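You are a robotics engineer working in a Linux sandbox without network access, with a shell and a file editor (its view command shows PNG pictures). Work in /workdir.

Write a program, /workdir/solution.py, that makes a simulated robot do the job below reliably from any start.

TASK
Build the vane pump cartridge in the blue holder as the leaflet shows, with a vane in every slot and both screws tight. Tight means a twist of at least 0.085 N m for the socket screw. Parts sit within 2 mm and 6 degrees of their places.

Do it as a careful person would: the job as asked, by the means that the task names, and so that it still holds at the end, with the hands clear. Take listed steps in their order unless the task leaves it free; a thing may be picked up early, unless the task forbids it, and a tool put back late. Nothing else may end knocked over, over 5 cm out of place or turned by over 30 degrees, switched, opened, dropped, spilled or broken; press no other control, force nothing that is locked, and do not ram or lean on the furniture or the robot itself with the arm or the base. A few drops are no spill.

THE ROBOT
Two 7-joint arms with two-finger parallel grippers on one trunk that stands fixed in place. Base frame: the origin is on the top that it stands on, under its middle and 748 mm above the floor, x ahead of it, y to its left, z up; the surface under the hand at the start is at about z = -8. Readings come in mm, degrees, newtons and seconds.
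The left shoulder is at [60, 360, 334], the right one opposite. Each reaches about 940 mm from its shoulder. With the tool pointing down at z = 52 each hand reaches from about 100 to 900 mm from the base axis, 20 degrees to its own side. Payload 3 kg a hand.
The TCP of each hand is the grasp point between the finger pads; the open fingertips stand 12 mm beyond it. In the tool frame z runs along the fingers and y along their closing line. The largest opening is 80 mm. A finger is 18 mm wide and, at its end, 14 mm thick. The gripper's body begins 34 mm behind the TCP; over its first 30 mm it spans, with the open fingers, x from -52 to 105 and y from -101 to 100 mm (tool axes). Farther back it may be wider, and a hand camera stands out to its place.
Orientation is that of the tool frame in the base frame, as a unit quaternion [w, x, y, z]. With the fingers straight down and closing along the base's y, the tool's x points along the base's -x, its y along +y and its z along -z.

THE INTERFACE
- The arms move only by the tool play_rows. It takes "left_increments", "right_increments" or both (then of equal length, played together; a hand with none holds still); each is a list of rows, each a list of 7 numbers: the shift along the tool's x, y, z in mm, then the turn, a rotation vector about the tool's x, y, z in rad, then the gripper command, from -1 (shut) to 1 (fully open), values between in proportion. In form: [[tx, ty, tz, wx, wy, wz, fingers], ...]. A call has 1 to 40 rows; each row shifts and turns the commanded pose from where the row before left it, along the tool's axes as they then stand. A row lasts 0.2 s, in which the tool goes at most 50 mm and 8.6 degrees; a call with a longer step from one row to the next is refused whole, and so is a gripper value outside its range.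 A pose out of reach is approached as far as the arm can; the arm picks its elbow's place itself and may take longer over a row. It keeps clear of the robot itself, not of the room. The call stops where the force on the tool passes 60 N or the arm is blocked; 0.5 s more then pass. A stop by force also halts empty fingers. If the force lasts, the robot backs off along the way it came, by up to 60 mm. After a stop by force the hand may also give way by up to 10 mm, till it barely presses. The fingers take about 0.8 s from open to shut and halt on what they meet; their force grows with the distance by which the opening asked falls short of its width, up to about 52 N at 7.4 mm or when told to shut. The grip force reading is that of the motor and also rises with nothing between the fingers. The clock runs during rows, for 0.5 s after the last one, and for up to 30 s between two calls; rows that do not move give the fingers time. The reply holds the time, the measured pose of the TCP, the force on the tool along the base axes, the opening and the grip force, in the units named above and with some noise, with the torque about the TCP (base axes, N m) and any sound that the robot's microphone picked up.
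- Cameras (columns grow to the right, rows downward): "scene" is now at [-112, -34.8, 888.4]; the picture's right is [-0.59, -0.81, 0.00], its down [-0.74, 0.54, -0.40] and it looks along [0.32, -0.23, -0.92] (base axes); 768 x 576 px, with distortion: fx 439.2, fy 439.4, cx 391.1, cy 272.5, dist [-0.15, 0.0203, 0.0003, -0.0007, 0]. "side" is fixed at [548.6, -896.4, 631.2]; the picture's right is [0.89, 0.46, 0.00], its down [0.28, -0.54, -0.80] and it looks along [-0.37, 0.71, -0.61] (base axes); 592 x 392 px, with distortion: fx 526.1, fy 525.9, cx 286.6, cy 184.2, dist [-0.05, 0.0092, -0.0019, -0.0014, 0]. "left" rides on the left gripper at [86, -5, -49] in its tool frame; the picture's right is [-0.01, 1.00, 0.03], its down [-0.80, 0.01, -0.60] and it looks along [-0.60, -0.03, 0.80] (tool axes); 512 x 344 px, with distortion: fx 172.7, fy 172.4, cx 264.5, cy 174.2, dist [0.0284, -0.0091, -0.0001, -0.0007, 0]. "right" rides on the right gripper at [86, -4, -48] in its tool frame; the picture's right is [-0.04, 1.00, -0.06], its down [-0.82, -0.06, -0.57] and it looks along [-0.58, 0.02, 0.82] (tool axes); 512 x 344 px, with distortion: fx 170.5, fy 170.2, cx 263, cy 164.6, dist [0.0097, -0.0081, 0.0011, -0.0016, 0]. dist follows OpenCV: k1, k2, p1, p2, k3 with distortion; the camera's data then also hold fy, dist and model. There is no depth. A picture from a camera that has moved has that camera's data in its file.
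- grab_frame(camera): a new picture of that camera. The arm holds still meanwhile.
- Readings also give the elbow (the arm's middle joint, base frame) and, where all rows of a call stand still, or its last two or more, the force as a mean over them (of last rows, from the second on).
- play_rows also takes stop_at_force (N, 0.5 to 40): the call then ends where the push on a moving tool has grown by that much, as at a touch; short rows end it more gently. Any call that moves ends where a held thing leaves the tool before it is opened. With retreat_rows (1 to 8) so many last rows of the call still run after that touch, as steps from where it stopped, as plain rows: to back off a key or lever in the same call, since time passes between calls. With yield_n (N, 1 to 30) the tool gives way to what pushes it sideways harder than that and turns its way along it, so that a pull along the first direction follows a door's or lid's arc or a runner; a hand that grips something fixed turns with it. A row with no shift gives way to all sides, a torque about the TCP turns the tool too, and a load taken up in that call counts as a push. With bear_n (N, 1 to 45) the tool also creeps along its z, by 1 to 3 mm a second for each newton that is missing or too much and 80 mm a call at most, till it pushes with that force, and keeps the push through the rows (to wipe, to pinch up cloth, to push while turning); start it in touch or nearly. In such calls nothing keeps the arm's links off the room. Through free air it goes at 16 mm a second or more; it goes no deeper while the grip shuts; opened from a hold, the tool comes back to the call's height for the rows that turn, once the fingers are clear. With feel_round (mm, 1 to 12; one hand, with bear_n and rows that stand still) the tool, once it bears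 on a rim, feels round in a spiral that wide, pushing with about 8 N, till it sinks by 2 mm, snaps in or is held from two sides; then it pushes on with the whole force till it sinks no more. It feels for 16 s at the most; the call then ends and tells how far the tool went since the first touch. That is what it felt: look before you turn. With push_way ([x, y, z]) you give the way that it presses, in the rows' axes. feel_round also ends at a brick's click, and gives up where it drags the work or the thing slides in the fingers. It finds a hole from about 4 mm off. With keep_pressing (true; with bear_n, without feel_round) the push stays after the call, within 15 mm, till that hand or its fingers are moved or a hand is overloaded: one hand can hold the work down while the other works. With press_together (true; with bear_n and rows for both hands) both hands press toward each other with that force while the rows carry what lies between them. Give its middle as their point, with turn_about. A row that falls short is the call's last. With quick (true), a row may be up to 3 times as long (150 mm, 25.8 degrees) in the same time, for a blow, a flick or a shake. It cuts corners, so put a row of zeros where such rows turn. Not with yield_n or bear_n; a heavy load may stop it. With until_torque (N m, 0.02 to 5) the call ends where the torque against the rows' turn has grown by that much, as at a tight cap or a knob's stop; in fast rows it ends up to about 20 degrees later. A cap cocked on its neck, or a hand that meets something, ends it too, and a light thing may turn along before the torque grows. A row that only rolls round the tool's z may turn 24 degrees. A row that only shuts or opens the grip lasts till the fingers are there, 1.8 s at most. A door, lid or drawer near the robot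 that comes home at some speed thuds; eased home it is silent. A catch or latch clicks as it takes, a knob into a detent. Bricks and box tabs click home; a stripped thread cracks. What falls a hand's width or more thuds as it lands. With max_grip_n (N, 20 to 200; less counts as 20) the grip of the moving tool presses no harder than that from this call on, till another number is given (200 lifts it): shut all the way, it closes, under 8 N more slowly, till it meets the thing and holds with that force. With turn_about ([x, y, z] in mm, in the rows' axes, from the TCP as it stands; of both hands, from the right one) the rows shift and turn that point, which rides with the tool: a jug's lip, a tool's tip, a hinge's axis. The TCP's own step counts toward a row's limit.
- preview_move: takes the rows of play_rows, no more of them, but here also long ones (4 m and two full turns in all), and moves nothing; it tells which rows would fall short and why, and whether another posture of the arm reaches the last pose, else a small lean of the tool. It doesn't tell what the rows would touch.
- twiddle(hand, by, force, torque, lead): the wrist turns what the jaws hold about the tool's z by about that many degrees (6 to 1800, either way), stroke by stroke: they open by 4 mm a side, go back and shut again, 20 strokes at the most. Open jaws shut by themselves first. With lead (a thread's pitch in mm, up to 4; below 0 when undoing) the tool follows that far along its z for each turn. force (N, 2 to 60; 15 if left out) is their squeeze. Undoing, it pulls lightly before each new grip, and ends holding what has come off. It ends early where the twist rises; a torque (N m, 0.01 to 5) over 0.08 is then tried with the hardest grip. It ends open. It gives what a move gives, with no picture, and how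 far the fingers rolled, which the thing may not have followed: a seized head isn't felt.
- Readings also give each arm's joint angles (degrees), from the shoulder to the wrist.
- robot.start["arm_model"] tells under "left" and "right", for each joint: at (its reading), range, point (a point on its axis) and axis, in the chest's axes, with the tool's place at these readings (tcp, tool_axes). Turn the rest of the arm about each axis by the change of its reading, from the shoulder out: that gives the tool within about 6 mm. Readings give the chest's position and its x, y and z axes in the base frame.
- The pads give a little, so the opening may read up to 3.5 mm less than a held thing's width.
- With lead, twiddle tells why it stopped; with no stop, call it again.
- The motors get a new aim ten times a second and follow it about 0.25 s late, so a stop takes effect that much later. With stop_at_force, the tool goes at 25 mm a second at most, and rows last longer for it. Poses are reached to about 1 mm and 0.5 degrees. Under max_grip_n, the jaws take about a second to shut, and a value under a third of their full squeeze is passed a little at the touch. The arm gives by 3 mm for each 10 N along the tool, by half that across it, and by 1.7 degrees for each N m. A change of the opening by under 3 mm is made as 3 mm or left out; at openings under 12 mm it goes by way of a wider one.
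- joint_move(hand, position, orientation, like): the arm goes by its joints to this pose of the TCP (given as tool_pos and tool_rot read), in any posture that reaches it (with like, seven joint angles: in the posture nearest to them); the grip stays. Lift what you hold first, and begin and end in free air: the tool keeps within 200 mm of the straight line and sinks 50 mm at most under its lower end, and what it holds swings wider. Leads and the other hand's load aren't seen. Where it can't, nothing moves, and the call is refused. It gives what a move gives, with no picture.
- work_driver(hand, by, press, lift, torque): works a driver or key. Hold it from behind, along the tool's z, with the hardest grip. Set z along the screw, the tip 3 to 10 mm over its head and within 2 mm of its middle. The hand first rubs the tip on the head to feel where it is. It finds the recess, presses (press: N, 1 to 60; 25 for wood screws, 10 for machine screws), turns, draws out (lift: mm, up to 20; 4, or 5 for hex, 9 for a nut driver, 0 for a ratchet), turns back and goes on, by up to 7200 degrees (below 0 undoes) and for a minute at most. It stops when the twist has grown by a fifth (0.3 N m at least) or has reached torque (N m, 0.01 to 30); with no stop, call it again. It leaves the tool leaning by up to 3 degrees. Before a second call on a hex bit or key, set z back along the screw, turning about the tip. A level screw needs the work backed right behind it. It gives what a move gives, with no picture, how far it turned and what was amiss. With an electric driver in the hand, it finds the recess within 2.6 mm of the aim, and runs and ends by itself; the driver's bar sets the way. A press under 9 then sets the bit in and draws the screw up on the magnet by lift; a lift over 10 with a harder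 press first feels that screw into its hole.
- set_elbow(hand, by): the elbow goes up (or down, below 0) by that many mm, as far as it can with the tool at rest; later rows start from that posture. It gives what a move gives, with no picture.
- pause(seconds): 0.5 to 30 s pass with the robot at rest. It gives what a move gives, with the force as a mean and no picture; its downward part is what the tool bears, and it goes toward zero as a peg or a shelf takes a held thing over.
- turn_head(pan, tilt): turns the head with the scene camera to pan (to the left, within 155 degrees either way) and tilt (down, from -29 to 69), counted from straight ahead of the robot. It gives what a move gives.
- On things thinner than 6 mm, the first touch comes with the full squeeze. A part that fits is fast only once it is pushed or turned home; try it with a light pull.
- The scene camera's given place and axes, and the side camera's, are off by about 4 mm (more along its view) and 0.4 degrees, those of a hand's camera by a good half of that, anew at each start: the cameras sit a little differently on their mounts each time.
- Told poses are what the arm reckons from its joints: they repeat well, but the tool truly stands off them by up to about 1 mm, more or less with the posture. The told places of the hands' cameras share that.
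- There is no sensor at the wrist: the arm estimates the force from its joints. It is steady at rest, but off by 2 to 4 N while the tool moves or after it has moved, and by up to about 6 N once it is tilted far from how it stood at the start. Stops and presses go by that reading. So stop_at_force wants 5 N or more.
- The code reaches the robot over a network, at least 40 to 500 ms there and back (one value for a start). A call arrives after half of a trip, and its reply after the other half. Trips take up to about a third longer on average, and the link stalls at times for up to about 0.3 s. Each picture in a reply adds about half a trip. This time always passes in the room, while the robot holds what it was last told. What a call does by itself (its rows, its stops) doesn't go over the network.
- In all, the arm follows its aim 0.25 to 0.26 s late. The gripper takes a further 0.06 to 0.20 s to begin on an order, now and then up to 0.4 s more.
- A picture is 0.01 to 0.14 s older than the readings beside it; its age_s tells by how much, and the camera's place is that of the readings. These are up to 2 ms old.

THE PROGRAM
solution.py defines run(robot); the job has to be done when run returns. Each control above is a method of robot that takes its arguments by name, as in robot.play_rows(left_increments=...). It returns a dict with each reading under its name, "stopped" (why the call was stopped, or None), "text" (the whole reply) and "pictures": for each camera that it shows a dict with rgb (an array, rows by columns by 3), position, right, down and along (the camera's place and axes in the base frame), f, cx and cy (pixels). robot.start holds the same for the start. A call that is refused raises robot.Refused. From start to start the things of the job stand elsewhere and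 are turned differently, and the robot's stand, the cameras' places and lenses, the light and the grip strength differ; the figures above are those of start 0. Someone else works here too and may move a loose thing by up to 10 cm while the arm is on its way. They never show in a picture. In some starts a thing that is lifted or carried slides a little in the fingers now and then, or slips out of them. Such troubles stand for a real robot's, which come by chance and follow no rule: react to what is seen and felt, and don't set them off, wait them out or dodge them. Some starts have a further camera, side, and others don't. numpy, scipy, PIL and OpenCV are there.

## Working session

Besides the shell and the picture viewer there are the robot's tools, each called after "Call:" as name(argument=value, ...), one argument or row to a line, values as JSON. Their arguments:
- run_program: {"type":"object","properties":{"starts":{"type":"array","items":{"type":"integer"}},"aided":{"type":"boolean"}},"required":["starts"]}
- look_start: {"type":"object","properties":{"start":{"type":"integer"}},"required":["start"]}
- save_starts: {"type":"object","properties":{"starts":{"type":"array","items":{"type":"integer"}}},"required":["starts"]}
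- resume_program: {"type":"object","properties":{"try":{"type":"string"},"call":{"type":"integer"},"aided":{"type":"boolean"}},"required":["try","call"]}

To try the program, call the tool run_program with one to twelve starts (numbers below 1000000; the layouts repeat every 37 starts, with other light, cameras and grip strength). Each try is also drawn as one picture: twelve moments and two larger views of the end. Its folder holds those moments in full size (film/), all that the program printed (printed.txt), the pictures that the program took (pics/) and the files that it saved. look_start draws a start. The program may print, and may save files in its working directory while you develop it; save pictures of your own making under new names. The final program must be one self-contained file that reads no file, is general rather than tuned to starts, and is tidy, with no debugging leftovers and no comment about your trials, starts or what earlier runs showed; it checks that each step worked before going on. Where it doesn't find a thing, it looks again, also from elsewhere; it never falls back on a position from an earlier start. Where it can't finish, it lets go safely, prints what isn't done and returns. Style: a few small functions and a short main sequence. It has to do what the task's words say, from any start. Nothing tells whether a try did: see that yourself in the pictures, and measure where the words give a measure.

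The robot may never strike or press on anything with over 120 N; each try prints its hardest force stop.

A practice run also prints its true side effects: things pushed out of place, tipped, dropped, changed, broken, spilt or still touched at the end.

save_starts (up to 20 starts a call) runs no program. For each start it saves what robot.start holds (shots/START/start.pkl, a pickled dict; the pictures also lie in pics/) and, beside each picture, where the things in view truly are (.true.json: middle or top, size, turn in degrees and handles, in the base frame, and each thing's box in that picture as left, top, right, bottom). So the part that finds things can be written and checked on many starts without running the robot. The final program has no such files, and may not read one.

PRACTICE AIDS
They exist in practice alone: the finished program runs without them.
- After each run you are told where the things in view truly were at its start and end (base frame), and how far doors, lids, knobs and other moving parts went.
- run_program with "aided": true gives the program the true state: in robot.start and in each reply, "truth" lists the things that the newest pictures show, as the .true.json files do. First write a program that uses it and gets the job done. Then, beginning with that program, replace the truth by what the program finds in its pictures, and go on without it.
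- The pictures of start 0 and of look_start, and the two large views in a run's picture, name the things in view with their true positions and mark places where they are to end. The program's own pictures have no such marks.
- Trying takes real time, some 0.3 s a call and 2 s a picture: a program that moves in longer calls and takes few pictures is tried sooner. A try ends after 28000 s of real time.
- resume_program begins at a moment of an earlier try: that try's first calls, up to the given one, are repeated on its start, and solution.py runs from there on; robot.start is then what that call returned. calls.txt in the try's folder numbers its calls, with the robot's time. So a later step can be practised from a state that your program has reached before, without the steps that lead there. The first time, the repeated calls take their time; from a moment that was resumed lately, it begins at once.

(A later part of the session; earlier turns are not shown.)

```bash
cd /workdir && ls && wc -l src/*.py && cat dev/mk.sh dev/x1.py dev/tail.py
```

```text
dev
out
pics
runs
shots
solution.py
src
src_ctx4
src_ctx5
src_old
start0
  342 src/a_vision.py
  174 src/b_arm.py
  216 src/c_bench.py
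  274 src/d_find.py
  571 src/e_job.py
 1577 total
#!/bin/bash
cd /workdir; cat src/[a-z]_*.py > solution.py; [ "$1" = final ] || cat dev/tail.py $1 >> solution.py; python3 -c "import ast;ast.parse(open('solution.py').read())"; wc -l solution.py
LIMIT = 3000
def _run(robot):
    b = Bench(robot); rng = np.random.default_rng(int(abs(robot.start['left_tool_pos'][0]) * 10))
    if not restore(b): find_everything(b); mark_state(b, None)
    T = b.things
    def put(name, parent, seats, *heights):
        try: persist(b, install, T[name], Target(T[parent], seats, heights))
        except Trouble as e:
            print('GIVEUP', name)
            if T[name].held or not T[name].store: raise
    slots = turns([frame(*polar(14.2, angle), 0, angle) for angle in SLOT_ANGLES], 180)
    tg = Target(T['holder'], [raised(s, 26) for s in slots], (48, 24, 21))
    names = sorted((f'vane {i}' for i in range(1, 9)), key=lambda k: T[k].parent is T['vane block'] and Planner(b, T[k]).transfer(T[k].pose, tg).cost)[:3]
    for k in [*names, 'dowel 2', 'pressure plate', 'screw 1', 'key']:
        if not T[k].lost_at and not T[k].held: DROPS[k] = int(rng.integers(6, 13))
    put("port plate", "holder", [frame(z=12)], 60, 44, 11, 0)
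    for name in ("dowel 1", "dowel 2"):
        put(name, "port plate", turns([frame(*hole) for hole in DOWEL_HOLES], 15), 62, 14, 12)
    put("rotor", "holder", turns([frame(z=26)], 90), 48, 30, 0)
    put("cam ring", "port plate", turns([frame(z=14)], 180), 48, 32, 0)
    for k in names: put(k, 'rotor', slots, 48, 24, 21)
    put("pressure plate", "cam ring", turns([frame(z=24)], 180), 24, 8, 0)
    put("screw 1", "pressure plate", turns([frame(*hole, -33) for hole in SCREW_HOLES], 15), 75, 45, 11)
    def wave(b):
        t = Target(T['screw 1'], turns([frame(z=51)], 15), (26, 13)); arm = take(b, T['key'], t)
        b.travel(arm, raised(T['screw 1'].pose @ best_seat(b, T['key'], t) @ inverse(T['key'].seat), 26)); arm.look(); in_hand(b, T['key'])
    persist(b, wave)
    put("key", "pin block", [frame(PIN_SEATS["key"], 0, 5, 90)], 40, 22, 0)
    clear_hands(b)


# ================= dev only
import pickle, time, sys, traceback
np.set_printoptions(suppress=True, precision=1, linewidth=200)
_run = run
T0 = time.time(); LIMIT = 6000; FUSE = []; DROPS = {}; RNG = np.random.default_rng(0)
_grasp = Arm.grasp
def _grasp2(self, thing, *a):
    _grasp(self, thing, *a)
    FUSE.clear()
    name = next(k for k, t in _B[0].things.items() if t is thing)
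    if name in DROPS and not any(f.name == 'slide_block' for f in traceback.extract_stack()): FUSE.append(DROPS.pop(name))
Arm.grasp = _grasp2
class _R:
    def __init__(s, r):
        s._r = r; s.start = r.start; s.Refused = r.Refused; s.n = 0; s.log = open('log.txt', 'w'); s.truth = None
    def __getattr__(s, k):
        f = getattr(s._r, k)
        def g(**a):
            s.n += 1
            if time.time() - T0 > LIMIT: raise SystemError('dev time limit')
            key = next((x for x in a if x.endswith('increments')), None); drop = False
            if k == 'play_rows' and FUSE and _B and getattr(_B[0], key.split('_')[0]).load:
                if len(a) > 1: FUSE.clear()
                elif FUSE[0] < len(a[key]):
                    w = getattr(_B[0], key.split('_')[0]).width; i = FUSE.pop(); drop = True
                    a[key] = [row[:6] + [min(1, (w + 14) / 40 - 1) if j >= i else row[6]] for j, row in enumerate((a[key] + [[0] * 7] * 3)[:i + 3])]
                else: FUSE[0] -= len(a[key])
            r = f(**a)
            if drop: r['stopped'] = 'the held thing left the tool (forced)'
            h = 'left' if 'left_increments' in a or a.get('hand') == 'left' else 'right'
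            o = {x: (len(y) if x.endswith('increments') else y) for x, y in a.items()}
            extra = {x: y for x, y in r.items() if not x.startswith(('left_', 'right_', 'chest', 'head', 'pictures', 'text', 'clock', 'truth', 'left joints', 'right joints')) and y is not None}
            print(s.n, r.get('clock'), k, o, *[r.get(h + x, '') for x in ('_tool_pos', '_force', '_width', '_joint angles')], extra, r['text'][:300] if k == 'preview_move' else '', file=s.log, flush=True)
            if 'feel_round' in a or k in ('work_driver', 'twiddle'): print('  #%d' % s.n, k, (r['stopped'] or '')[-110:][:60], r.get('turned'))
            for x in r:
                if 'leant' in x or 'passed its limit' in x: print('  #%d HARD' % s.n, x[:50])
            if r.get('heard'): print('  #%d HEARD' % s.n, r['heard'])
            if r.get('truth'): s.truth = r['truth']
            s.last = r
            return r
        return g
_look = Arm.look
def _look2(self):
    v = _look(self)
    r = self.robot
    pickle.dump(dict(r.last, camera=v.camera, hand=self.pose, width=self.width, things={k: t.pose for k, t in _B[0].things.items()}), open('v%04d.pkl' % r.n, 'wb'))
    print('#%d' % r.n, end='')
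    return v
Arm.look = _look2
_B = []
_init = Bench.__init__
def _init2(self, robot):
    if STATE:
        self.robot = robot
        for n in ('left', 'right'):
            a = Arm.__new__(Arm); a.robot = robot; a.name = n; setattr(self, n, a)
    else:
        _init(self, robot)
    _B.append(self)
Bench.__init__ = _init2
def run(robot):
    t = time.process_time()
    r = _R(robot)
    try:
        _run(r)
    except Exception:
        print("EXC", " < ".join(f.name + ":%d" % f.lineno for f in traceback.extract_tb(sys.exc_info()[2])[::-1]), repr(sys.exc_info()[1]))
    print('calls', r.n, 'cpu', round(time.process_time() - t))

STATE = None
def mark_state(b, thing):
    r = b.robot
    names = {id(t): k for k, t in [*b.things.items(), ('left', b.left), ('right', b.right)]}
    arms = {a.name: {k: names.get(id(v)) if k == 'load' else v for k, v in vars(a).items() if k != 'robot'} for a in (b.left, b.right)}
    pickle.dump(dict(arms=arms, bench={k: {x: y for x, y in vars(v).items() if x != 'mask'} if k == 'first_view' else v for k, v in vars(b).items() if k not in ('robot', 'left', 'right', 'things', 'dead_ends')},
                     things={k: dict({x: y for x, y in vars(t).items() if x != 'store'}, parent=names.get(id(t.parent))) for k, t in b.things.items()}), open('s%04d.pkl' % r.n, 'wb'))
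    if r.truth and thing:
        c = thing.pose[:3, 3]; key = thing.kind.split()[0]
        t = min([t for t in r.truth if key in t['name']] or [None], key=lambda t: t and length(t['centre'][:2] - c[:2]))
        if t: print(' TRUE', r.n, np.array(t['centre'][:2]) - c[:2], round(t['foot_top_z'][0] - c[2], 1), t['tilt'])
def skip(b, i):
    if i == 0: return restore(b)
    if i < getattr(b, 'stage', 0): return True
    b.stage = i; mark_state(b, None)
def restore(b):
    if not STATE: return False
    d = pickle.loads(STATE)
    vars(b).update(d['bench'], dead_ends=[], first_view=View.__new__(View)); vars(b.first_view).update(d['bench']['first_view'])
    b.things = {k: Thing(t['kind'], t['seat']) for k, t in d['things'].items()}
    stock(b.things)
    for a in (b.left, b.right): vars(a).update(d['arms'][a.name]); a.load = b.things.get(a.load)
    for k, t in d['things'].items(): vars(b.things[k]).update(t, parent=dict(b.things, left=b.left, right=b.right).get(t['parent']))
    for t in b.things.values():
        if vars(t).pop('fallen', 0): t.lose()
    b.bases = [ARM_BASE + a.shoulder * [1, 1, 0] for a in (b.left, b.right)]
    b.robot.n = STATE_N
    return True
_print = print
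_out = open('out.txt', 'w')
def print(*a, **k):
    _print(*a, **{'file': _out, 'flush': True, **k})
def in_hand(b, thing):
    r = b.robot
    if r.truth:
        c = carry(thing.pose, [0, 0, SHAPES[thing.kind][:, 2].max() / 2]); key = thing.kind.split()[0]
        t = min([t for t in r.truth if key in t['name']] or [None], key=lambda t: t and length(t['centre'] - c))
        if t: print(' INHAND', (np.array(t['centre']) - c) @ thing.parent.pose[:3, :3], t['tilt'])
def fallen(b, thing):
    r = b.robot
    c = carry(thing.pose, [0, 0, thing.shape[:, 2].max() / 2]); key = (FALLS[thing.kind].part if thing.kind in FALLS else thing.kind).split()[0]
    t = min([t for t in r.truth or [] if key in t['name']] or [None], key=lambda t: t and length(t['centre'] - c))
    print('FALLEN', thing.kind, r.n, (numbers(thing.pose)[:4] - [0, 0, b.table, 0]).round(), 'sq' if thing.square else numbers(thing.lean)[4:].round(), *(('err', (t['centre'] - c).round(), t['tilt']) if t else ()))
```

```bash
cd /workdir && cat src/a_vision.py src/b_arm.py
```

```text
"""Builds the vane pump cartridge in the blue holder.

Units are mm, degrees and newtons. A pose is a 4x4 matrix in the base frame. A thing's frame lies in the middle of
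its foot. A hand's frame lies in its TCP, with z up the wrist and x away from its camera.
"""
from collections import namedtuple
from contextlib import suppress
from itertools import islice, product

import cv2
import numpy as np
from scipy import fft, ndimage, optimize, spatial
from scipy.spatial.transform import Rotation


class Trouble(Exception):
    """A step did not work."""


class OutOfReach(Trouble):
    """An arm does not get to a pose."""


class Missing(Trouble):
    """A thing is not where it was last seen."""


class Slipped(Trouble):
    """A part has fallen out of the fingers."""


# ---------------------------------------------------------------- poses

def frame(x=0.0, y=0.0, z=0.0, yaw=0.0, pitch=0.0, roll=0.0):
    pose = np.eye(4)
    pose[:3, :3] = Rotation.from_euler("ZYX", [yaw, pitch, roll], degrees=True).as_matrix()
    pose[:3, 3] = x, y, z
    return pose


def numbers(pose):
    """The six arguments of frame() that give this pose."""
    return np.r_[pose[:3, 3], Rotation.from_matrix(pose[:3, :3]).as_euler("ZYX", degrees=True)]


def carry(pose, points):
    return np.asarray(points, float) @ pose[:3, :3].T + pose[:3, 3]


def raised(pose, height):
    return frame(z=height) @ pose


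def at_height(pose, z):
    return raised(pose, z - pose[2, 3])


def upright(pose):
    return frame(*numbers(pose)[:4])


def distance(pose, other):
    return length((pose - other)[:3, 3])


def wrap(angle, period=360.0):
    return (angle + period / 2) % period - period / 2


def polar(radius, angle):
    return np.stack([radius * np.cos(np.radians(angle)), radius * np.sin(np.radians(angle))], -1)


def unit(vectors):
    return vectors / np.linalg.norm(vectors, axis=-1, keepdims=True)


inverse, length = np.linalg.inv, np.linalg.norm


# ---------------------------------------------------------------- how the things look

# An outline's inside differs from its outside in a picture layer (0 brightness, 1 red minus blue), with a sign.
LIGHT, DARK, EITHER, WARM, BLUE = (0, 1), (0, -1), (0, 0), (1, 1), (1, -1)


def outline(corners, look, top, foot=None, spacing=2.0):
    """Edge points along a line that has the inside on its left. With a foot, they are the silhouette of a wall.

    Columns: x, y, outward normal (2), foot, top, layer, sign.
    """
    rows = []
    for a, b in zip(np.array(corners[:-1], float), np.array(corners[1:], float)):
        count = max(1, round(length(b - a) / spacing))
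        dx, dy = unit(b - a)
        rows += [[*(a + (b - a) * (i + 1) / (count + 1)), dy, -dx, foot or top, top, *look] for i in range(count)]
    return np.array(rows)


def circle(radius, centre=(0, 0)):
    return polar(radius, np.linspace(0, 360, 11 + int(2 * radius))) + centre


def oblong(width, depth, centre=(0, 0)):
    return np.array([[-1, -1], [1, -1], [1, 1], [-1, 1], [-1, -1]]) * [width / 2, depth / 2] + centre


def turned(corners, angle):
    return np.array(corners) @ frame(yaw=angle)[:2, :2].T


SCREW_HOLES, DOWEL_HOLES = polar(24.7, np.array([0, 180])), polar(25.35, np.array([43, 223]))
SLOT_ANGLES = 22.5 + 45 * np.arange(8)
VANE_SEATS = [(x, y) for y in (-18, 18) for x in (-54, -18, 18, 54)]
PIN_SEATS = {"dowel 1": -72, "dowel 2": -38, "screw 1": -4, "screw 2": 30, "key": 76}


def bolt_holes(z):
    return [outline(circle(radius, centre), DARK, z)
            for radius, centres in ((3.15, SCREW_HOLES), (2.65, DOWEL_HOLES)) for centre in centres]


def ports(z):
    sweep = np.linspace(-19, 19, 6)
    return [outline(polar(radius, middle + way * sweep), DARK, z)
            for middle in (45, 135, 225, 315) for radius, way in ((17.15, 1), (13.85, -1))]


EDGES = {name: np.vstack(parts) for name, parts in {
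    "holder": [outline(oblong(123.9, 95.8), BLUE, 10.8, spacing=3), outline(circle(31.6), DARK, 16.4)[::2],
               outline(circle(37.55), LIGHT, 16.4)[::2]],
    "vane block": [outline(oblong(140, 66), LIGHT, 14, spacing=3),
                   *[outline(oblong(4, 10.8, seat), DARK, 27, 14, 3) for seat in VANE_SEATS]],
    "pin block": [outline(oblong(186, 50), LIGHT, 27, spacing=3),
                  *[outline(circle(3.1, (x, 0)), DARK, 27)[::2] for x in PIN_SEATS.values()]],
    "port plate": [outline(circle(30), WARM, 13.3, 1.5), outline(circle(7), DARK, 13), *bolt_holes(13), *ports(13)],
    "pressure plate": [outline(circle(30), WARM, 11.2, 1.5), outline(circle(7), DARK, 25), *bolt_holes(10.9),
                       *ports(11)],
    "cam ring": [outline(circle(30), EITHER, 23.2), outline(circle(21) * [0.929, 1.062], DARK, 23),
                 *bolt_holes(23.2)],
    "rotor": [outline(oblong(9.55, 9.55), DARK, 23),
              *[outline(turned([(18, 1.9), (8.3, 1.9), (8.3, -1.9), (18, -1.9)], a), DARK, 23.2) for a in SLOT_ANGLES],
              *[outline(polar(18.2, a + np.linspace(9, 36, 4)), EITHER, 23.2) for a in SLOT_ANGLES]],
    "vane": [outline(oblong(10, 3), DARK, 23.5, 0.1, 0.7)],
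    "flat vane": [outline(oblong(23.5, 10), DARK, 3.5, 1)],
    "vane on edge": [outline(oblong(23.5, 3), DARK, 10, 0.1, 1)],
    "lying dowel": [outline(oblong(44, 3.6), LIGHT, 4.5, 3.5, 1.5)],
    "lying screw": [outline([(19, 2.6), (-25.5, 2.6), (-25.5, -2.6), (19, -2.6)], DARK, 5, 3),
                    outline([(19.5, -3), *oblong(6, 10, (22.5, 0))[:4], (19.5, 3)], DARK, 6.5, 3.5, 0.7)],
    "lying key": [outline([(25, 2.7), (-42, 2.7), (-42, -2.7), (25, -2.7)], DARK, 6, 4),
                  outline(oblong(17, 72, (33.5, 0)), WARM, 12, 5)],
}.items()}
EDGES |= {"upturned " + name: EDGES[name] * [1, -1, 1, -1, 1, 1, 1, 1] for name in ("port plate", "cam ring")}
EDGES["upturned pressure plate"] = EDGES["upturned port plate"] + [0, 0, 0, 0, 13, 12, 0, 0]
ON_TABLE = list(EDGES)[:7]  # what stands on the table at the start

# The turn after which the edges repeat, and a warm and a less warm spot that tell the two half turns apart.
PERIODS = dict.fromkeys(EDGES, 180) | {"rotor": 90, "lying screw": 360, "lying key": 360}
MARKS = {"holder": [(0, 29.4, 18), (0, -29.4, 18)], "port plate": [(0, -28.3, 13.5), (0, 28.3, 13.5)],
         "upturned port plate": [(0, 28.3, 13.5), (0, -28.3, 13.5)], "pin block": [(76, 0, 82), (-76, 0, 82)]}

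PAD_FACE = frame(x=-11, yaw=-90, roll=90)  # the plane of the pads' sides that the hand camera sees


def pad_edges(width):
    """The outer and lower edges of both pads, in PAD_FACE."""
    inner, outer = width / 2, width / 2 + 8
    return np.vstack([outline([(-outer, 7), (-outer, -7.6), (-inner, -7.6)], DARK, 0, spacing=1),
                      outline([(inner, -7.6), (outer, -7.6), (outer, 7)], DARK, 0, spacing=1)])


LEAFLET_UP = np.array([0, 0.335, 0.632])  # from the sheet's foot to its top, in sheet widths


# ---------------------------------------------------------------- vision

class View:
    """A picture with its camera. The camera's frame has x to the right, y down and z along the view."""

    def __init__(self, picture):
        self.camera = np.eye(4)
        self.camera[:3] = np.transpose([picture[key] for key in ("right", "down", "along", "position")])
        self.focal = np.array([picture["f"], picture.get("fy", picture["f"])])
        self.middle = np.array([picture["cx"], picture["cy"]])
        self.distortion = picture.get("dist", np.zeros(5))
        rgb = picture["rgb"].astype(np.float32)
        plain = np.ptp(rgb, axis=2) < 0.3 * rgb.max(2)
        rgb /= np.median(rgb[plain], axis=0)
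        self.layers = np.array([rgb.mean(2), rgb[..., 0] - rgb[..., 2]])
        self.blank_out([])

    def project(self, points, camera=None):
        local = carry(inverse(self.camera if camera is None else camera), points)
        x, y = np.moveaxis(np.clip(local[..., :2] / np.maximum(local[..., 2:], 1), -5, 5), -1, 0)
        k1, k2, p1, p2, k3 = self.distortion
        r2 = np.minimum(x * x + y * y, 3)
        gain = 1 + r2 * (k1 + r2 * (k2 + r2 * k3))
        bent = [x * gain + 2 * p1 * x * y + p2 * (r2 + 2 * x * x), y * gain + 2 * p2 * x * y + p1 * (r2 + 2 * y * y)]
        return np.stack(bent, -1) * self.focal + self.middle

    def blank_out(self, bodies):
        """From now on, ignores the picture's border and all that these convex bodies of points cover."""
        self.mask = np.pad(np.ones(np.subtract(self.layers[0].shape, 8), np.float32), 4)
        for body in filter(len, bodies):
            hull = cv2.convexHull(self.project(body).round().astype(np.int32))
            cv2.fillConvexPoly(self.mask, hull, 0)
            cv2.polylines(self.mask, [hull], True, 0, 4)

    def shows(self, pixels):
        return sample(self.mask, pixels) > 0.5


def sample(image, pixels):
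    return ndimage.map_coordinates(image, [pixels[..., 1], pixels[..., 0]], order=1, mode="nearest")


def slope_fields(view, grid):
    """A picture's slopes on a level grid, for each layer and for edges of either sign, and where it shows the grid."""
    pixels, slopes = view.project(grid), []
    for layer in view.layers:
        flat = sample(layer, pixels)
        slope = ndimage.gaussian_filter(flat, 0.9, (1, 0)) + 1j * ndimage.gaussian_filter(flat, 0.9, (0, 1))
        slopes.append(slope / (abs(slope) + 0.04))
    return view.shows(pixels) * np.array([*slopes, slopes[0] ** 2 / (abs(slopes[0]) + 1e-6), np.ones_like(flat)])


def sweep(views, name, guess, half, step, turn=180, allowed=None):
    """Tries every place within `half` and every turn within `turn` of a guess. Gives the best score and pose."""
    edges, centre, turn = EDGES[name], guess[:3, 3], min(turn, PERIODS[name] / 2)
    level = np.median(edges[:, 5])
    edges = edges[(edges[:, 4] < level + 7) & (edges[:, 5] > level - 7)]
    size = fft.next_fast_len(int(2 * (half + abs(edges[:, :2]).max()) / step))
    offsets = (np.arange(size) - size // 2) * step
    grid = np.stack(np.meshgrid(offsets, offsets, [level], indexing="ij"), -1)[:, :, 0] + centre
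    fields = sum(slope_fields(view, grid) for view in views).astype(np.complex64)
    spectra = fft.fft2(fields[:3] / np.maximum(fields[3].real, 0.7 * len(views)))
    inside = (abs(grid - centre)[..., :2] <= half).all(-1) & (True if allowed is None else allowed(grid))
    kinds, signs = np.where(edges[:, 7] == 0, 2, edges[:, 6]).astype(int), edges[:, 7]
    best = 0.0, guess
    for yaw in numbers(guess)[3] + np.arange(-turn, turn, np.degrees(1.3 * step / abs(edges[:, :2]).max())):
        cells = np.round(turned(edges[:, :2], yaw) / step).astype(int)
        normals = turned(edges[:, 2:4], yaw) @ [1, 1j]
        kernel = np.zeros_like(spectra)
        np.add.at(kernel, (kinds, *cells.T), np.where(signs == 0, normals ** 2, -signs * normals))
        scores = inside * fft.ifft2((spectra * fft.fft2(kernel).conj()).sum(0)).real / len(edges)
        if scores.max() > best[0]:
            best = scores.max(), frame(*grid.reshape(-1, 3)[scores.argmax(), :2], centre[2], yaw)
    return best


def right_way_round(views, name, pose):
    if name not in MARKS:
        return pose
    warm, other = sum(sample(ndimage.gaussian_filter(view.layers[1], 1), view.project(carry(pose, MARKS[name])))
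                      for view in views)
    return pose if warm > other else pose @ frame(yaw=180)


def match_edges(view, camera, edges, pose, reach):
    """Looks across each edge point, `reach` pixels to each side. Gives points, normals, pixels found, weights."""
    eye = carry(inverse(pose), camera[:3, 3])
    facing = ((eye[:2] - edges[:, :2]) * edges[:, 2:4]).sum(1) > 0
    points = np.c_[edges[:, :2], np.where(facing, edges[:, 4], edges[:, 5])]
    pixels = view.project(carry(pose, points), camera)
    along = unit(view.project(carry(pose, points + 0.1 * edges[:, [3, 2, 2]] * [-1, 1, 0]), camera) - pixels + 1e-9)
    normals = along[:, ::-1] * [-1, 1]
    steps = np.arange(-reach - 2, reach + 2.01, 0.125)
    across = pixels[:, None] + steps[:, None] * normals[:, None]
    profiles = [sum(sample(layer, across + shift * along[:, None]) for shift in (-0.8, 0, 0.8)) / 3
                for layer in view.layers]
    fall = -8 * ndimage.gaussian_filter1d(np.where(edges[:, 6:7], *profiles[::-1]), 4, order=1, mode="nearest")
    fall = np.where(edges[:, 7:] == 0, abs(fall), fall * edges[:, 7:])
    peaks = (fall == ndimage.maximum_filter1d(fall, 3)) * (abs(steps) <= reach) * np.maximum(fall, 0)
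    best = (peaks * np.exp(-0.5 * (steps / reach) ** 2)).argmax(1)
    strength = peaks[np.arange(len(best)), best] * view.shows(pixels)
    return points, normals, pixels + steps[best, None] * normals, strength / (strength + 0.04)


def adjust(sights, stiffness, reaches):
    """Finds the values for which sights(values), a list of (view, camera, edges, pose), fits the pictures best.

    Each value is drawn toward zero by its stiffness. Also gives the support: how well the edges in view were found,
    from 0 to 1, in the worse of the thing's two directions.
    """
    def misses(state):
        values, swell = state[:-6], state[-6:]  # blur lets each kind of outline swell by its own amount
        return np.concatenate([stiffness * values, swell] + [
            weights * (((view.project(carry(pose, points), camera) - found) * normals).sum(1)
                       + swell[(3 * edges[:, 6] + edges[:, 7] + 1).astype(int)])
            for (view, camera, edges, pose), (points, normals, found, weights) in zip(sights(values), matches)])

    best = np.zeros(len(stiffness) + 6)
    for reach in reaches:
        seen = sights(best[:-6])
        matches = [match_edges(*sight, reach) for sight in seen]
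        best = optimize.least_squares(misses, best, loss="soft_l1", f_scale=reach / 8).x
    facing = np.vstack([edges[:, 2:4] ** 2 for _, _, edges, _ in seen])
    shown = np.concatenate([sight[0].shows(match[2]) for sight, match in zip(seen, matches)])
    found = np.concatenate([match[3] for match in matches])
    return best[:-6], min(found @ facing / np.maximum(shown @ facing, 0.3 * facing.sum(0)))


def fit(views, edges, pose, free=(0, 1, 3), reaches=(4, 2, 1.5)):
    """Fits the `free` ones of a pose's six numbers to the pictures. Gives the pose and the edges' support."""
    def changed(values):
        return pose @ frame(*values @ np.eye(6)[list(free)])

    best, support = adjust(lambda values: [(view, view.camera, edges, changed(values)) for view in views],
                           [0.02] * len(free), reaches)
    return changed(best), support


def evidence(views, edges, pose):
    """How clearly the fainter half of a thing's edges is seen, each in its two best pictures, from 0 to 1."""
    strengths = np.sort([match_edges(view, view.camera, edges, pose, 1)[3] for view in views], axis=0)[-2:].mean(0)
    return np.sort(strengths)[:len(edges) // 2].mean()


def find_leaflet(view, table):
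    """Matches the sheet's pattern of drawings. Gives the pose of the middle of its foot, and points all over it."""
    u, v = np.mgrid[-0.56:0.57:0.04, -0.06:1.1:0.055].reshape(2, -1)
    drawings = [(-0.36, 0.755, 1), (-0.243, 0.165, 1), (0.24, 0.15, 1), (-0.36, 0.43, 0.6),
                *product((-0.12, 0.12, 0.36), (0.43, 0.72), (0.55,))]
    ink = sum(dark * np.exp(-((u - a) ** 2 / 0.01 + (v - b) ** 2 / 0.012) ** 2) for a, b, dark in drawings)
    pattern = np.where((abs(u) < 0.5) & (abs(v - 0.5) < 0.5), 1 - ink, 0.6)
    sheet = np.outer(u, [1, 0, 0]) + np.outer(v, LEAFLET_UP)
    image = ndimage.gaussian_filter(view.layers[0], 2.5)

    def mismatch(trials):
        x, y, yaw, width = trials[..., None]
        flat = x + 1j * y + width * (sheet[:, :2] @ [1, 1j]) * np.exp(1j * np.radians(yaw))
        seen = sample(image, view.project(np.stack([flat.real, flat.imag, table + width * sheet[:, 2]], -1)))
        return -unit(seen - seen.mean(-1, keepdims=True) + 1e-9) @ unit(pattern - pattern.mean())

    for seed in range(6):
        best = optimize.differential_evolution(mismatch, [(250, 750), (-400, 400), (-135, 0), (370, 460)],
                                               strategy="rand1bin", popsize=40, maxiter=150, tol=1e-3, seed=seed,
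                                               polish=False, vectorized=True, updating="deferred")
        if best.fun < -0.65:
            foot = frame(*best.x[:2], table, best.x[2])
            return foot, carry(foot, best.x[3] * sheet[(abs(u) < 0.54) & (abs(v - 0.52) < 0.54)])
    return None, sheet[:0]


# ---------------------------------------------------------------- arms

TOOL = frame(pitch=180)  # the tool frame of the interface, in the hand's frame
WRIST = frame(z=207)
ROOM = 12  # how much wider than a part the fingers open


class Arm:
    """One arm with its hand and camera. With the wrist flipped, it reaches in close to its own base."""

    def __init__(self, robot, name):
        self.robot, self.name = robot, name
        self.side = 1 if name == "right" else -1
        self.shoulder = np.add(robot.start["arm_model"][name]["point"][1], robot.start["chest position"])
        self.ready = frame(380, -300, 400) if name == "right" else frame(250, 90, 400)
        self.opening, self.flipped, self.parked = 80.0, False, False
        self.load, self.hold = None, 0.0
        self.correction = np.eye(4)
        self.note(robot.start)
        self.mount = inverse(self.pose) @ View(robot.start["pictures"][name]).camera

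    def note(self, reply):
        """Takes the readings from a reply, and sees that the load is still held."""
        self.pose = frame(*reply[self.name + "_tool_pos"])
        self.pose[:3, :3] = Rotation.from_quat(np.roll(reply[self.name + "_tool_rot"], -1)).as_matrix() @ TOOL[:3, :3]
        self.width, self.force, self.joints, self.elbow = (
            reply[f"{self.name}_{key}"] for key in ("width", "force", "joint angles", "elbow"))
        if self.load and (self.width < 0.5 * self.hold or "left the tool" in str(reply.get("stopped"))):
            thing, self.load = self.load, None
            thing.lose()
            raise Slipped(f"the {thing.kind} slipped out of the fingers")
        return reply

    def rows(self, path, step, turn):
        rows, here = [], self.pose
        for goal in path:
            change = inverse(here @ TOOL) @ goal @ TOOL
            shift, twist = change[:3, 3], Rotation.from_matrix(change[:3, :3]).as_rotvec()
            count = int(max(length(shift) / step, np.degrees(length(twist)) / turn)) + 1
            rows += [[*Rotation.from_rotvec(-twist * i / count).apply(shift / count), *(twist / count),
                      min(self.opening / 40 - 1, 1)] for i in range(count)]
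            here = goal
        return np.array(rows).tolist()

    def reaches(self, path):
        rows = self.rows(path[::-1 - len(path) // 36][::-1], 1000, 90)
        return "every row is in reach" in self.robot.preview_move(**{self.name + "_increments": rows})["text"]

    def move(self, *path, step=35.0, **options):
        """Goes through the poses. Tells whether it got through without a stop."""
        rows = self.rows(path, step, 8.4)
        for first in range(0, len(rows), 40):
            reply = self.note(self.robot.play_rows(**{self.name + "_increments": rows[first:first + 40]}, **options))
            if reply["stopped"]:
                return False
        return True

    def touch(self, pose, force=8):
        """Goes slowly toward a pose. Tells whether it met something."""
        return not self.move(pose, step=4, stop_at_force=force)

    def press(self, force, **options):
        self.move(*[self.pose] * 6, bear_n=force, **options)

    def settle(self, pose, within, below=0.0):
        """Nudges the hand till the point so far below its TCP stands right. The joints stick, so it takes tries."""
        for _ in range(6):
            miss = carry(pose - self.pose, [0, 0, -below])
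            if length(miss[:2]) < within and abs(miss[2]) < max(within, 0.8) or length(self.force) > 14:
                return
            self.move(frame(*0.8 * miss) @ self.pose)
            within *= 1.15
        if length(miss) > within + 3:
            raise OutOfReach(f"the {self.name} hand falls short of {pose[:3, 3].round()}")

    def set_fingers(self, opening):
        self.opening = opening
        self.move(*[self.pose] * 3)

    def grasp(self, thing, width):
        self.set_fingers(0)
        if not (1 < self.width < width + 5 if thing.lost_at else max(1, width - 2.3) < self.width < width + 1.1):
            found = self.width
            self.set_fingers(max(found, width) + ROOM)
            raise Missing(f"the fingers closed to {found} mm on the {thing.kind}")
        seat = inverse(self.pose) @ thing.pose
        seat[1, 3] = 0
        self.load, self.hold = thing, self.width
        thing.parent, thing.seat, thing.lost_at, thing.misses = self, seat, None, []

    def release(self):
        self.load = None
        self.set_fingers(self.hold + ROOM - 1)

    def look(self):
        view = View(self.robot.grab_frame(camera=self.name)["pictures"][self.name])
        view.hand, view.width = view.camera @ inverse(self.mount), self.width
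        view.camera = view.camera @ self.correction
        return view

    def links(self):
        """Points round the upper arm and round the forearm."""
        ball = 140 * unit([corner for corner in product((-1, 0, 1), repeat=3) if any(corner)])
        return [np.vstack([ball + self.elbow, ball + end]) for end in (self.shoulder, (self.pose @ WRIST)[:3, 3])]

    def bearing(self, pose, flipped):
        """A pose as seen from the shoulder: azimuth, radius, height, the hand's roll, pitch and lean."""
        x, y, z, yaw, pitch, lean = numbers(frame(*-self.shoulder[:2]) @ pose)
        azimuth, middle = np.degrees(np.arctan2(y, x)), 180 if flipped else 55
        return np.array([azimuth, np.hypot(x, y), z, wrap(self.side * (yaw - azimuth) - middle), pitch, lean])

    def at(self, azimuth, radius, z, roll, pitch=0.0, lean=0.0):
        yaw = azimuth + self.side * (roll + (180 if self.flipped else 55))
        return frame(*(self.shoulder[:2] + polar(radius, azimuth)), z, yaw, pitch, lean)

    def slack(self, pose, flipped):
        """How far a pose lies within the arm's reach, in mm or degrees."""
        azimuth, radius, z, roll = self.bearing(pose @ WRIST, flipped)[:4]
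        span = np.hypot(radius + (60 if flipped else -80), z - self.shoulder[2])
        flipped_room = min(572 - z - 0.86 * radius, 4000 * (pose[2, 2] - 0.98)) if flipped else np.inf
        off_mast = length(polar(min(radius, 360), min(self.side * azimuth, 108)) - [-120, 360]) - 70
        return min(span - 200, 712 - span, 135 - abs(roll), 150 - abs(azimuth), flipped_room, off_mast)

    def path(self, corners):
        """The poses of a path that goes round the shoulder from bearing to bearing."""
        path = []
        for a, b in zip(corners, corners[1:]):
            azimuth, radius, z, roll, pitch, lean = b - a
            way = length([np.radians(azimuth) * max(a[1], b[1]), radius, z])
            count = int(np.ceil(max(way / 33, length([azimuth + self.side * roll, pitch, lean]) / 7.8) - 0.02))
            path += [self.at(*(a + (b - a) * (i + 1) / count)) for i in range(count)]
        return path

    def take_posture(self, pose, like):
        orientation = np.roll(Rotation.from_matrix((pose @ TOOL)[:3, :3]).as_quat(), 1)
        self.note(self.robot.joint_move(hand=self.name, position=pose[:3, 3].tolist(),
                                        orientation=orientation.tolist(), like=like))

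    def flip_poses(self):
        return [self.at(-100, *rest) for rest in
                ([(210, 130, -110), (240, 110, -90), (230, 150, -90), (200, 110, -70), (220, 130, -50)] if self.flipped
                 else [(340, 200, 35), (330, 150, 35), (400, 200, 35), (360, 150, 0), (360, 220, 70)])]

    def flip(self):
        """Flips the wrist over, beside the robot. The hand has to be empty and to stand at a flip pose."""
        self.flipped = not self.flipped
        for pose in self.flip_poses():
            with suppress(self.robot.Refused):
                return self.take_posture(pose, [-112, 0, 0, 158, -145, -20, 55] if self.flipped
                                         else [-100, -20, 0, 165, 0, 40, -90])
        self.flipped = not self.flipped
        raise Trouble("the wrist does not flip")

    def twisted(self):
        """Whether the elbow has swung far out, as it does over many moves."""
        return abs(self.joints[2]) > 35 or abs(self.joints[0] - self.bearing(self.pose, False)[0] * self.side) > 60

    def unwind(self):
        """Brings the elbow back up. The hand has to stand at its ready pose."""
        with suppress(self.robot.Refused):
            self.take_posture(self.ready, [10, -45, 0, 146, 0, 77, 10] if self.side > 0
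                              else [55, -42, 0, 146, 0, 76, 55])

    def park(self):
        """Lifts the hand out of the way of the other arm and of the scene camera."""
        over = [at_height(self.ready, 620)] if self.side < 0 else []
        self.move(at_height(self.pose, max(400, self.pose[2, 3])), *over, frame(330, -330 * self.side, 620), step=48)
        self.parked = True

    def unpark(self):
        self.move(at_height(self.ready, 620), self.ready, step=48)
        self.parked = False
```

Call:
resume_program(
  try="042_start12",
  call=103,
  aided=true,
)

```text
start 12: the program ran to its end; ended at 1899 s after 1120 calls; force stops 1, the hardest at 60 N; side effects: none; picture: runs/044_start12/film.png
truly, at the start (base frame, mm): notched port plate middle [153.0, 0.0, 2.0], turned 59.0 degrees; slotted rotor middle [201.0, -268.0, 7.0], turned -31.0 degrees; cam ring middle [-86.0, -77.0, 7.0], turned 135.0 degrees; hubbed pressure plate middle [136.0, -162.0, 8.0], turned 86.0 degrees; vane middle [412.0, -282.0, 12.0], turned -124.0 degrees; vane middle [442.0, -302.0, 12.0], turned -124.0 degrees; vane middle [471.0, -323.0, 12.0], turned -124.0 degrees; vane middle [501.0, -343.0, 12.0], turned -124.0 degrees; vane middle [432.0, -252.0, 12.0], turned -124.0 degrees; vane middle [462.0, -273.0, 12.0], turned -124.0 degrees; vane middle [492.0, -293.0, 12.0], turned -124.0 degrees; vane middle [521.0, -313.0, 12.0], turned -124.0 degrees; dowel pin middle [475.0, -78.0, 23.0], turned 156.0 degrees; dowel pin middle [489.0, -109.0, 23.0], turned 11.0 degrees; socket screw middle [502.0, -141.0, 26.0], turned -59.0 degrees; socket screw middle [516.0, -172.0, 26.0], turned 47.0 degrees
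truly, at the end (base frame, mm): notched port plate middle [309.0, -152.0, 14.0], turned -39.0 degrees; slotted rotor middle [309.0, -152.0, 33.0], turned -38.0 degrees; cam ring middle [309.0, -151.0, 33.0], turned 141.0 degrees; hubbed pressure plate middle [310.0, -151.0, 58.0], turned 141.0 degrees; vane middle [322.0, -145.0, 33.0], turned 30.0 degrees; vane middle [440.0, -301.0, 12.0], turned -124.0 degrees; vane middle [471.0, -322.0, 12.0], turned -124.0 degrees; vane middle [302.0, -139.0, 33.0], turned -60.0 degrees; vane middle [314.0, -137.0, 33.0], turned -107.0 degrees; vane middle [461.0, -273.0, 12.0], turned -124.0 degrees; vane middle [491.0, -292.0, 12.0], turned -124.0 degrees; vane middle [521.0, -312.0, 12.0], turned -124.0 degrees; socket screw middle [329.0, -167.0, 44.0], turned -14.0 degrees; socket screw middle [515.0, -171.0, 26.0], turned 47.0 degrees
```

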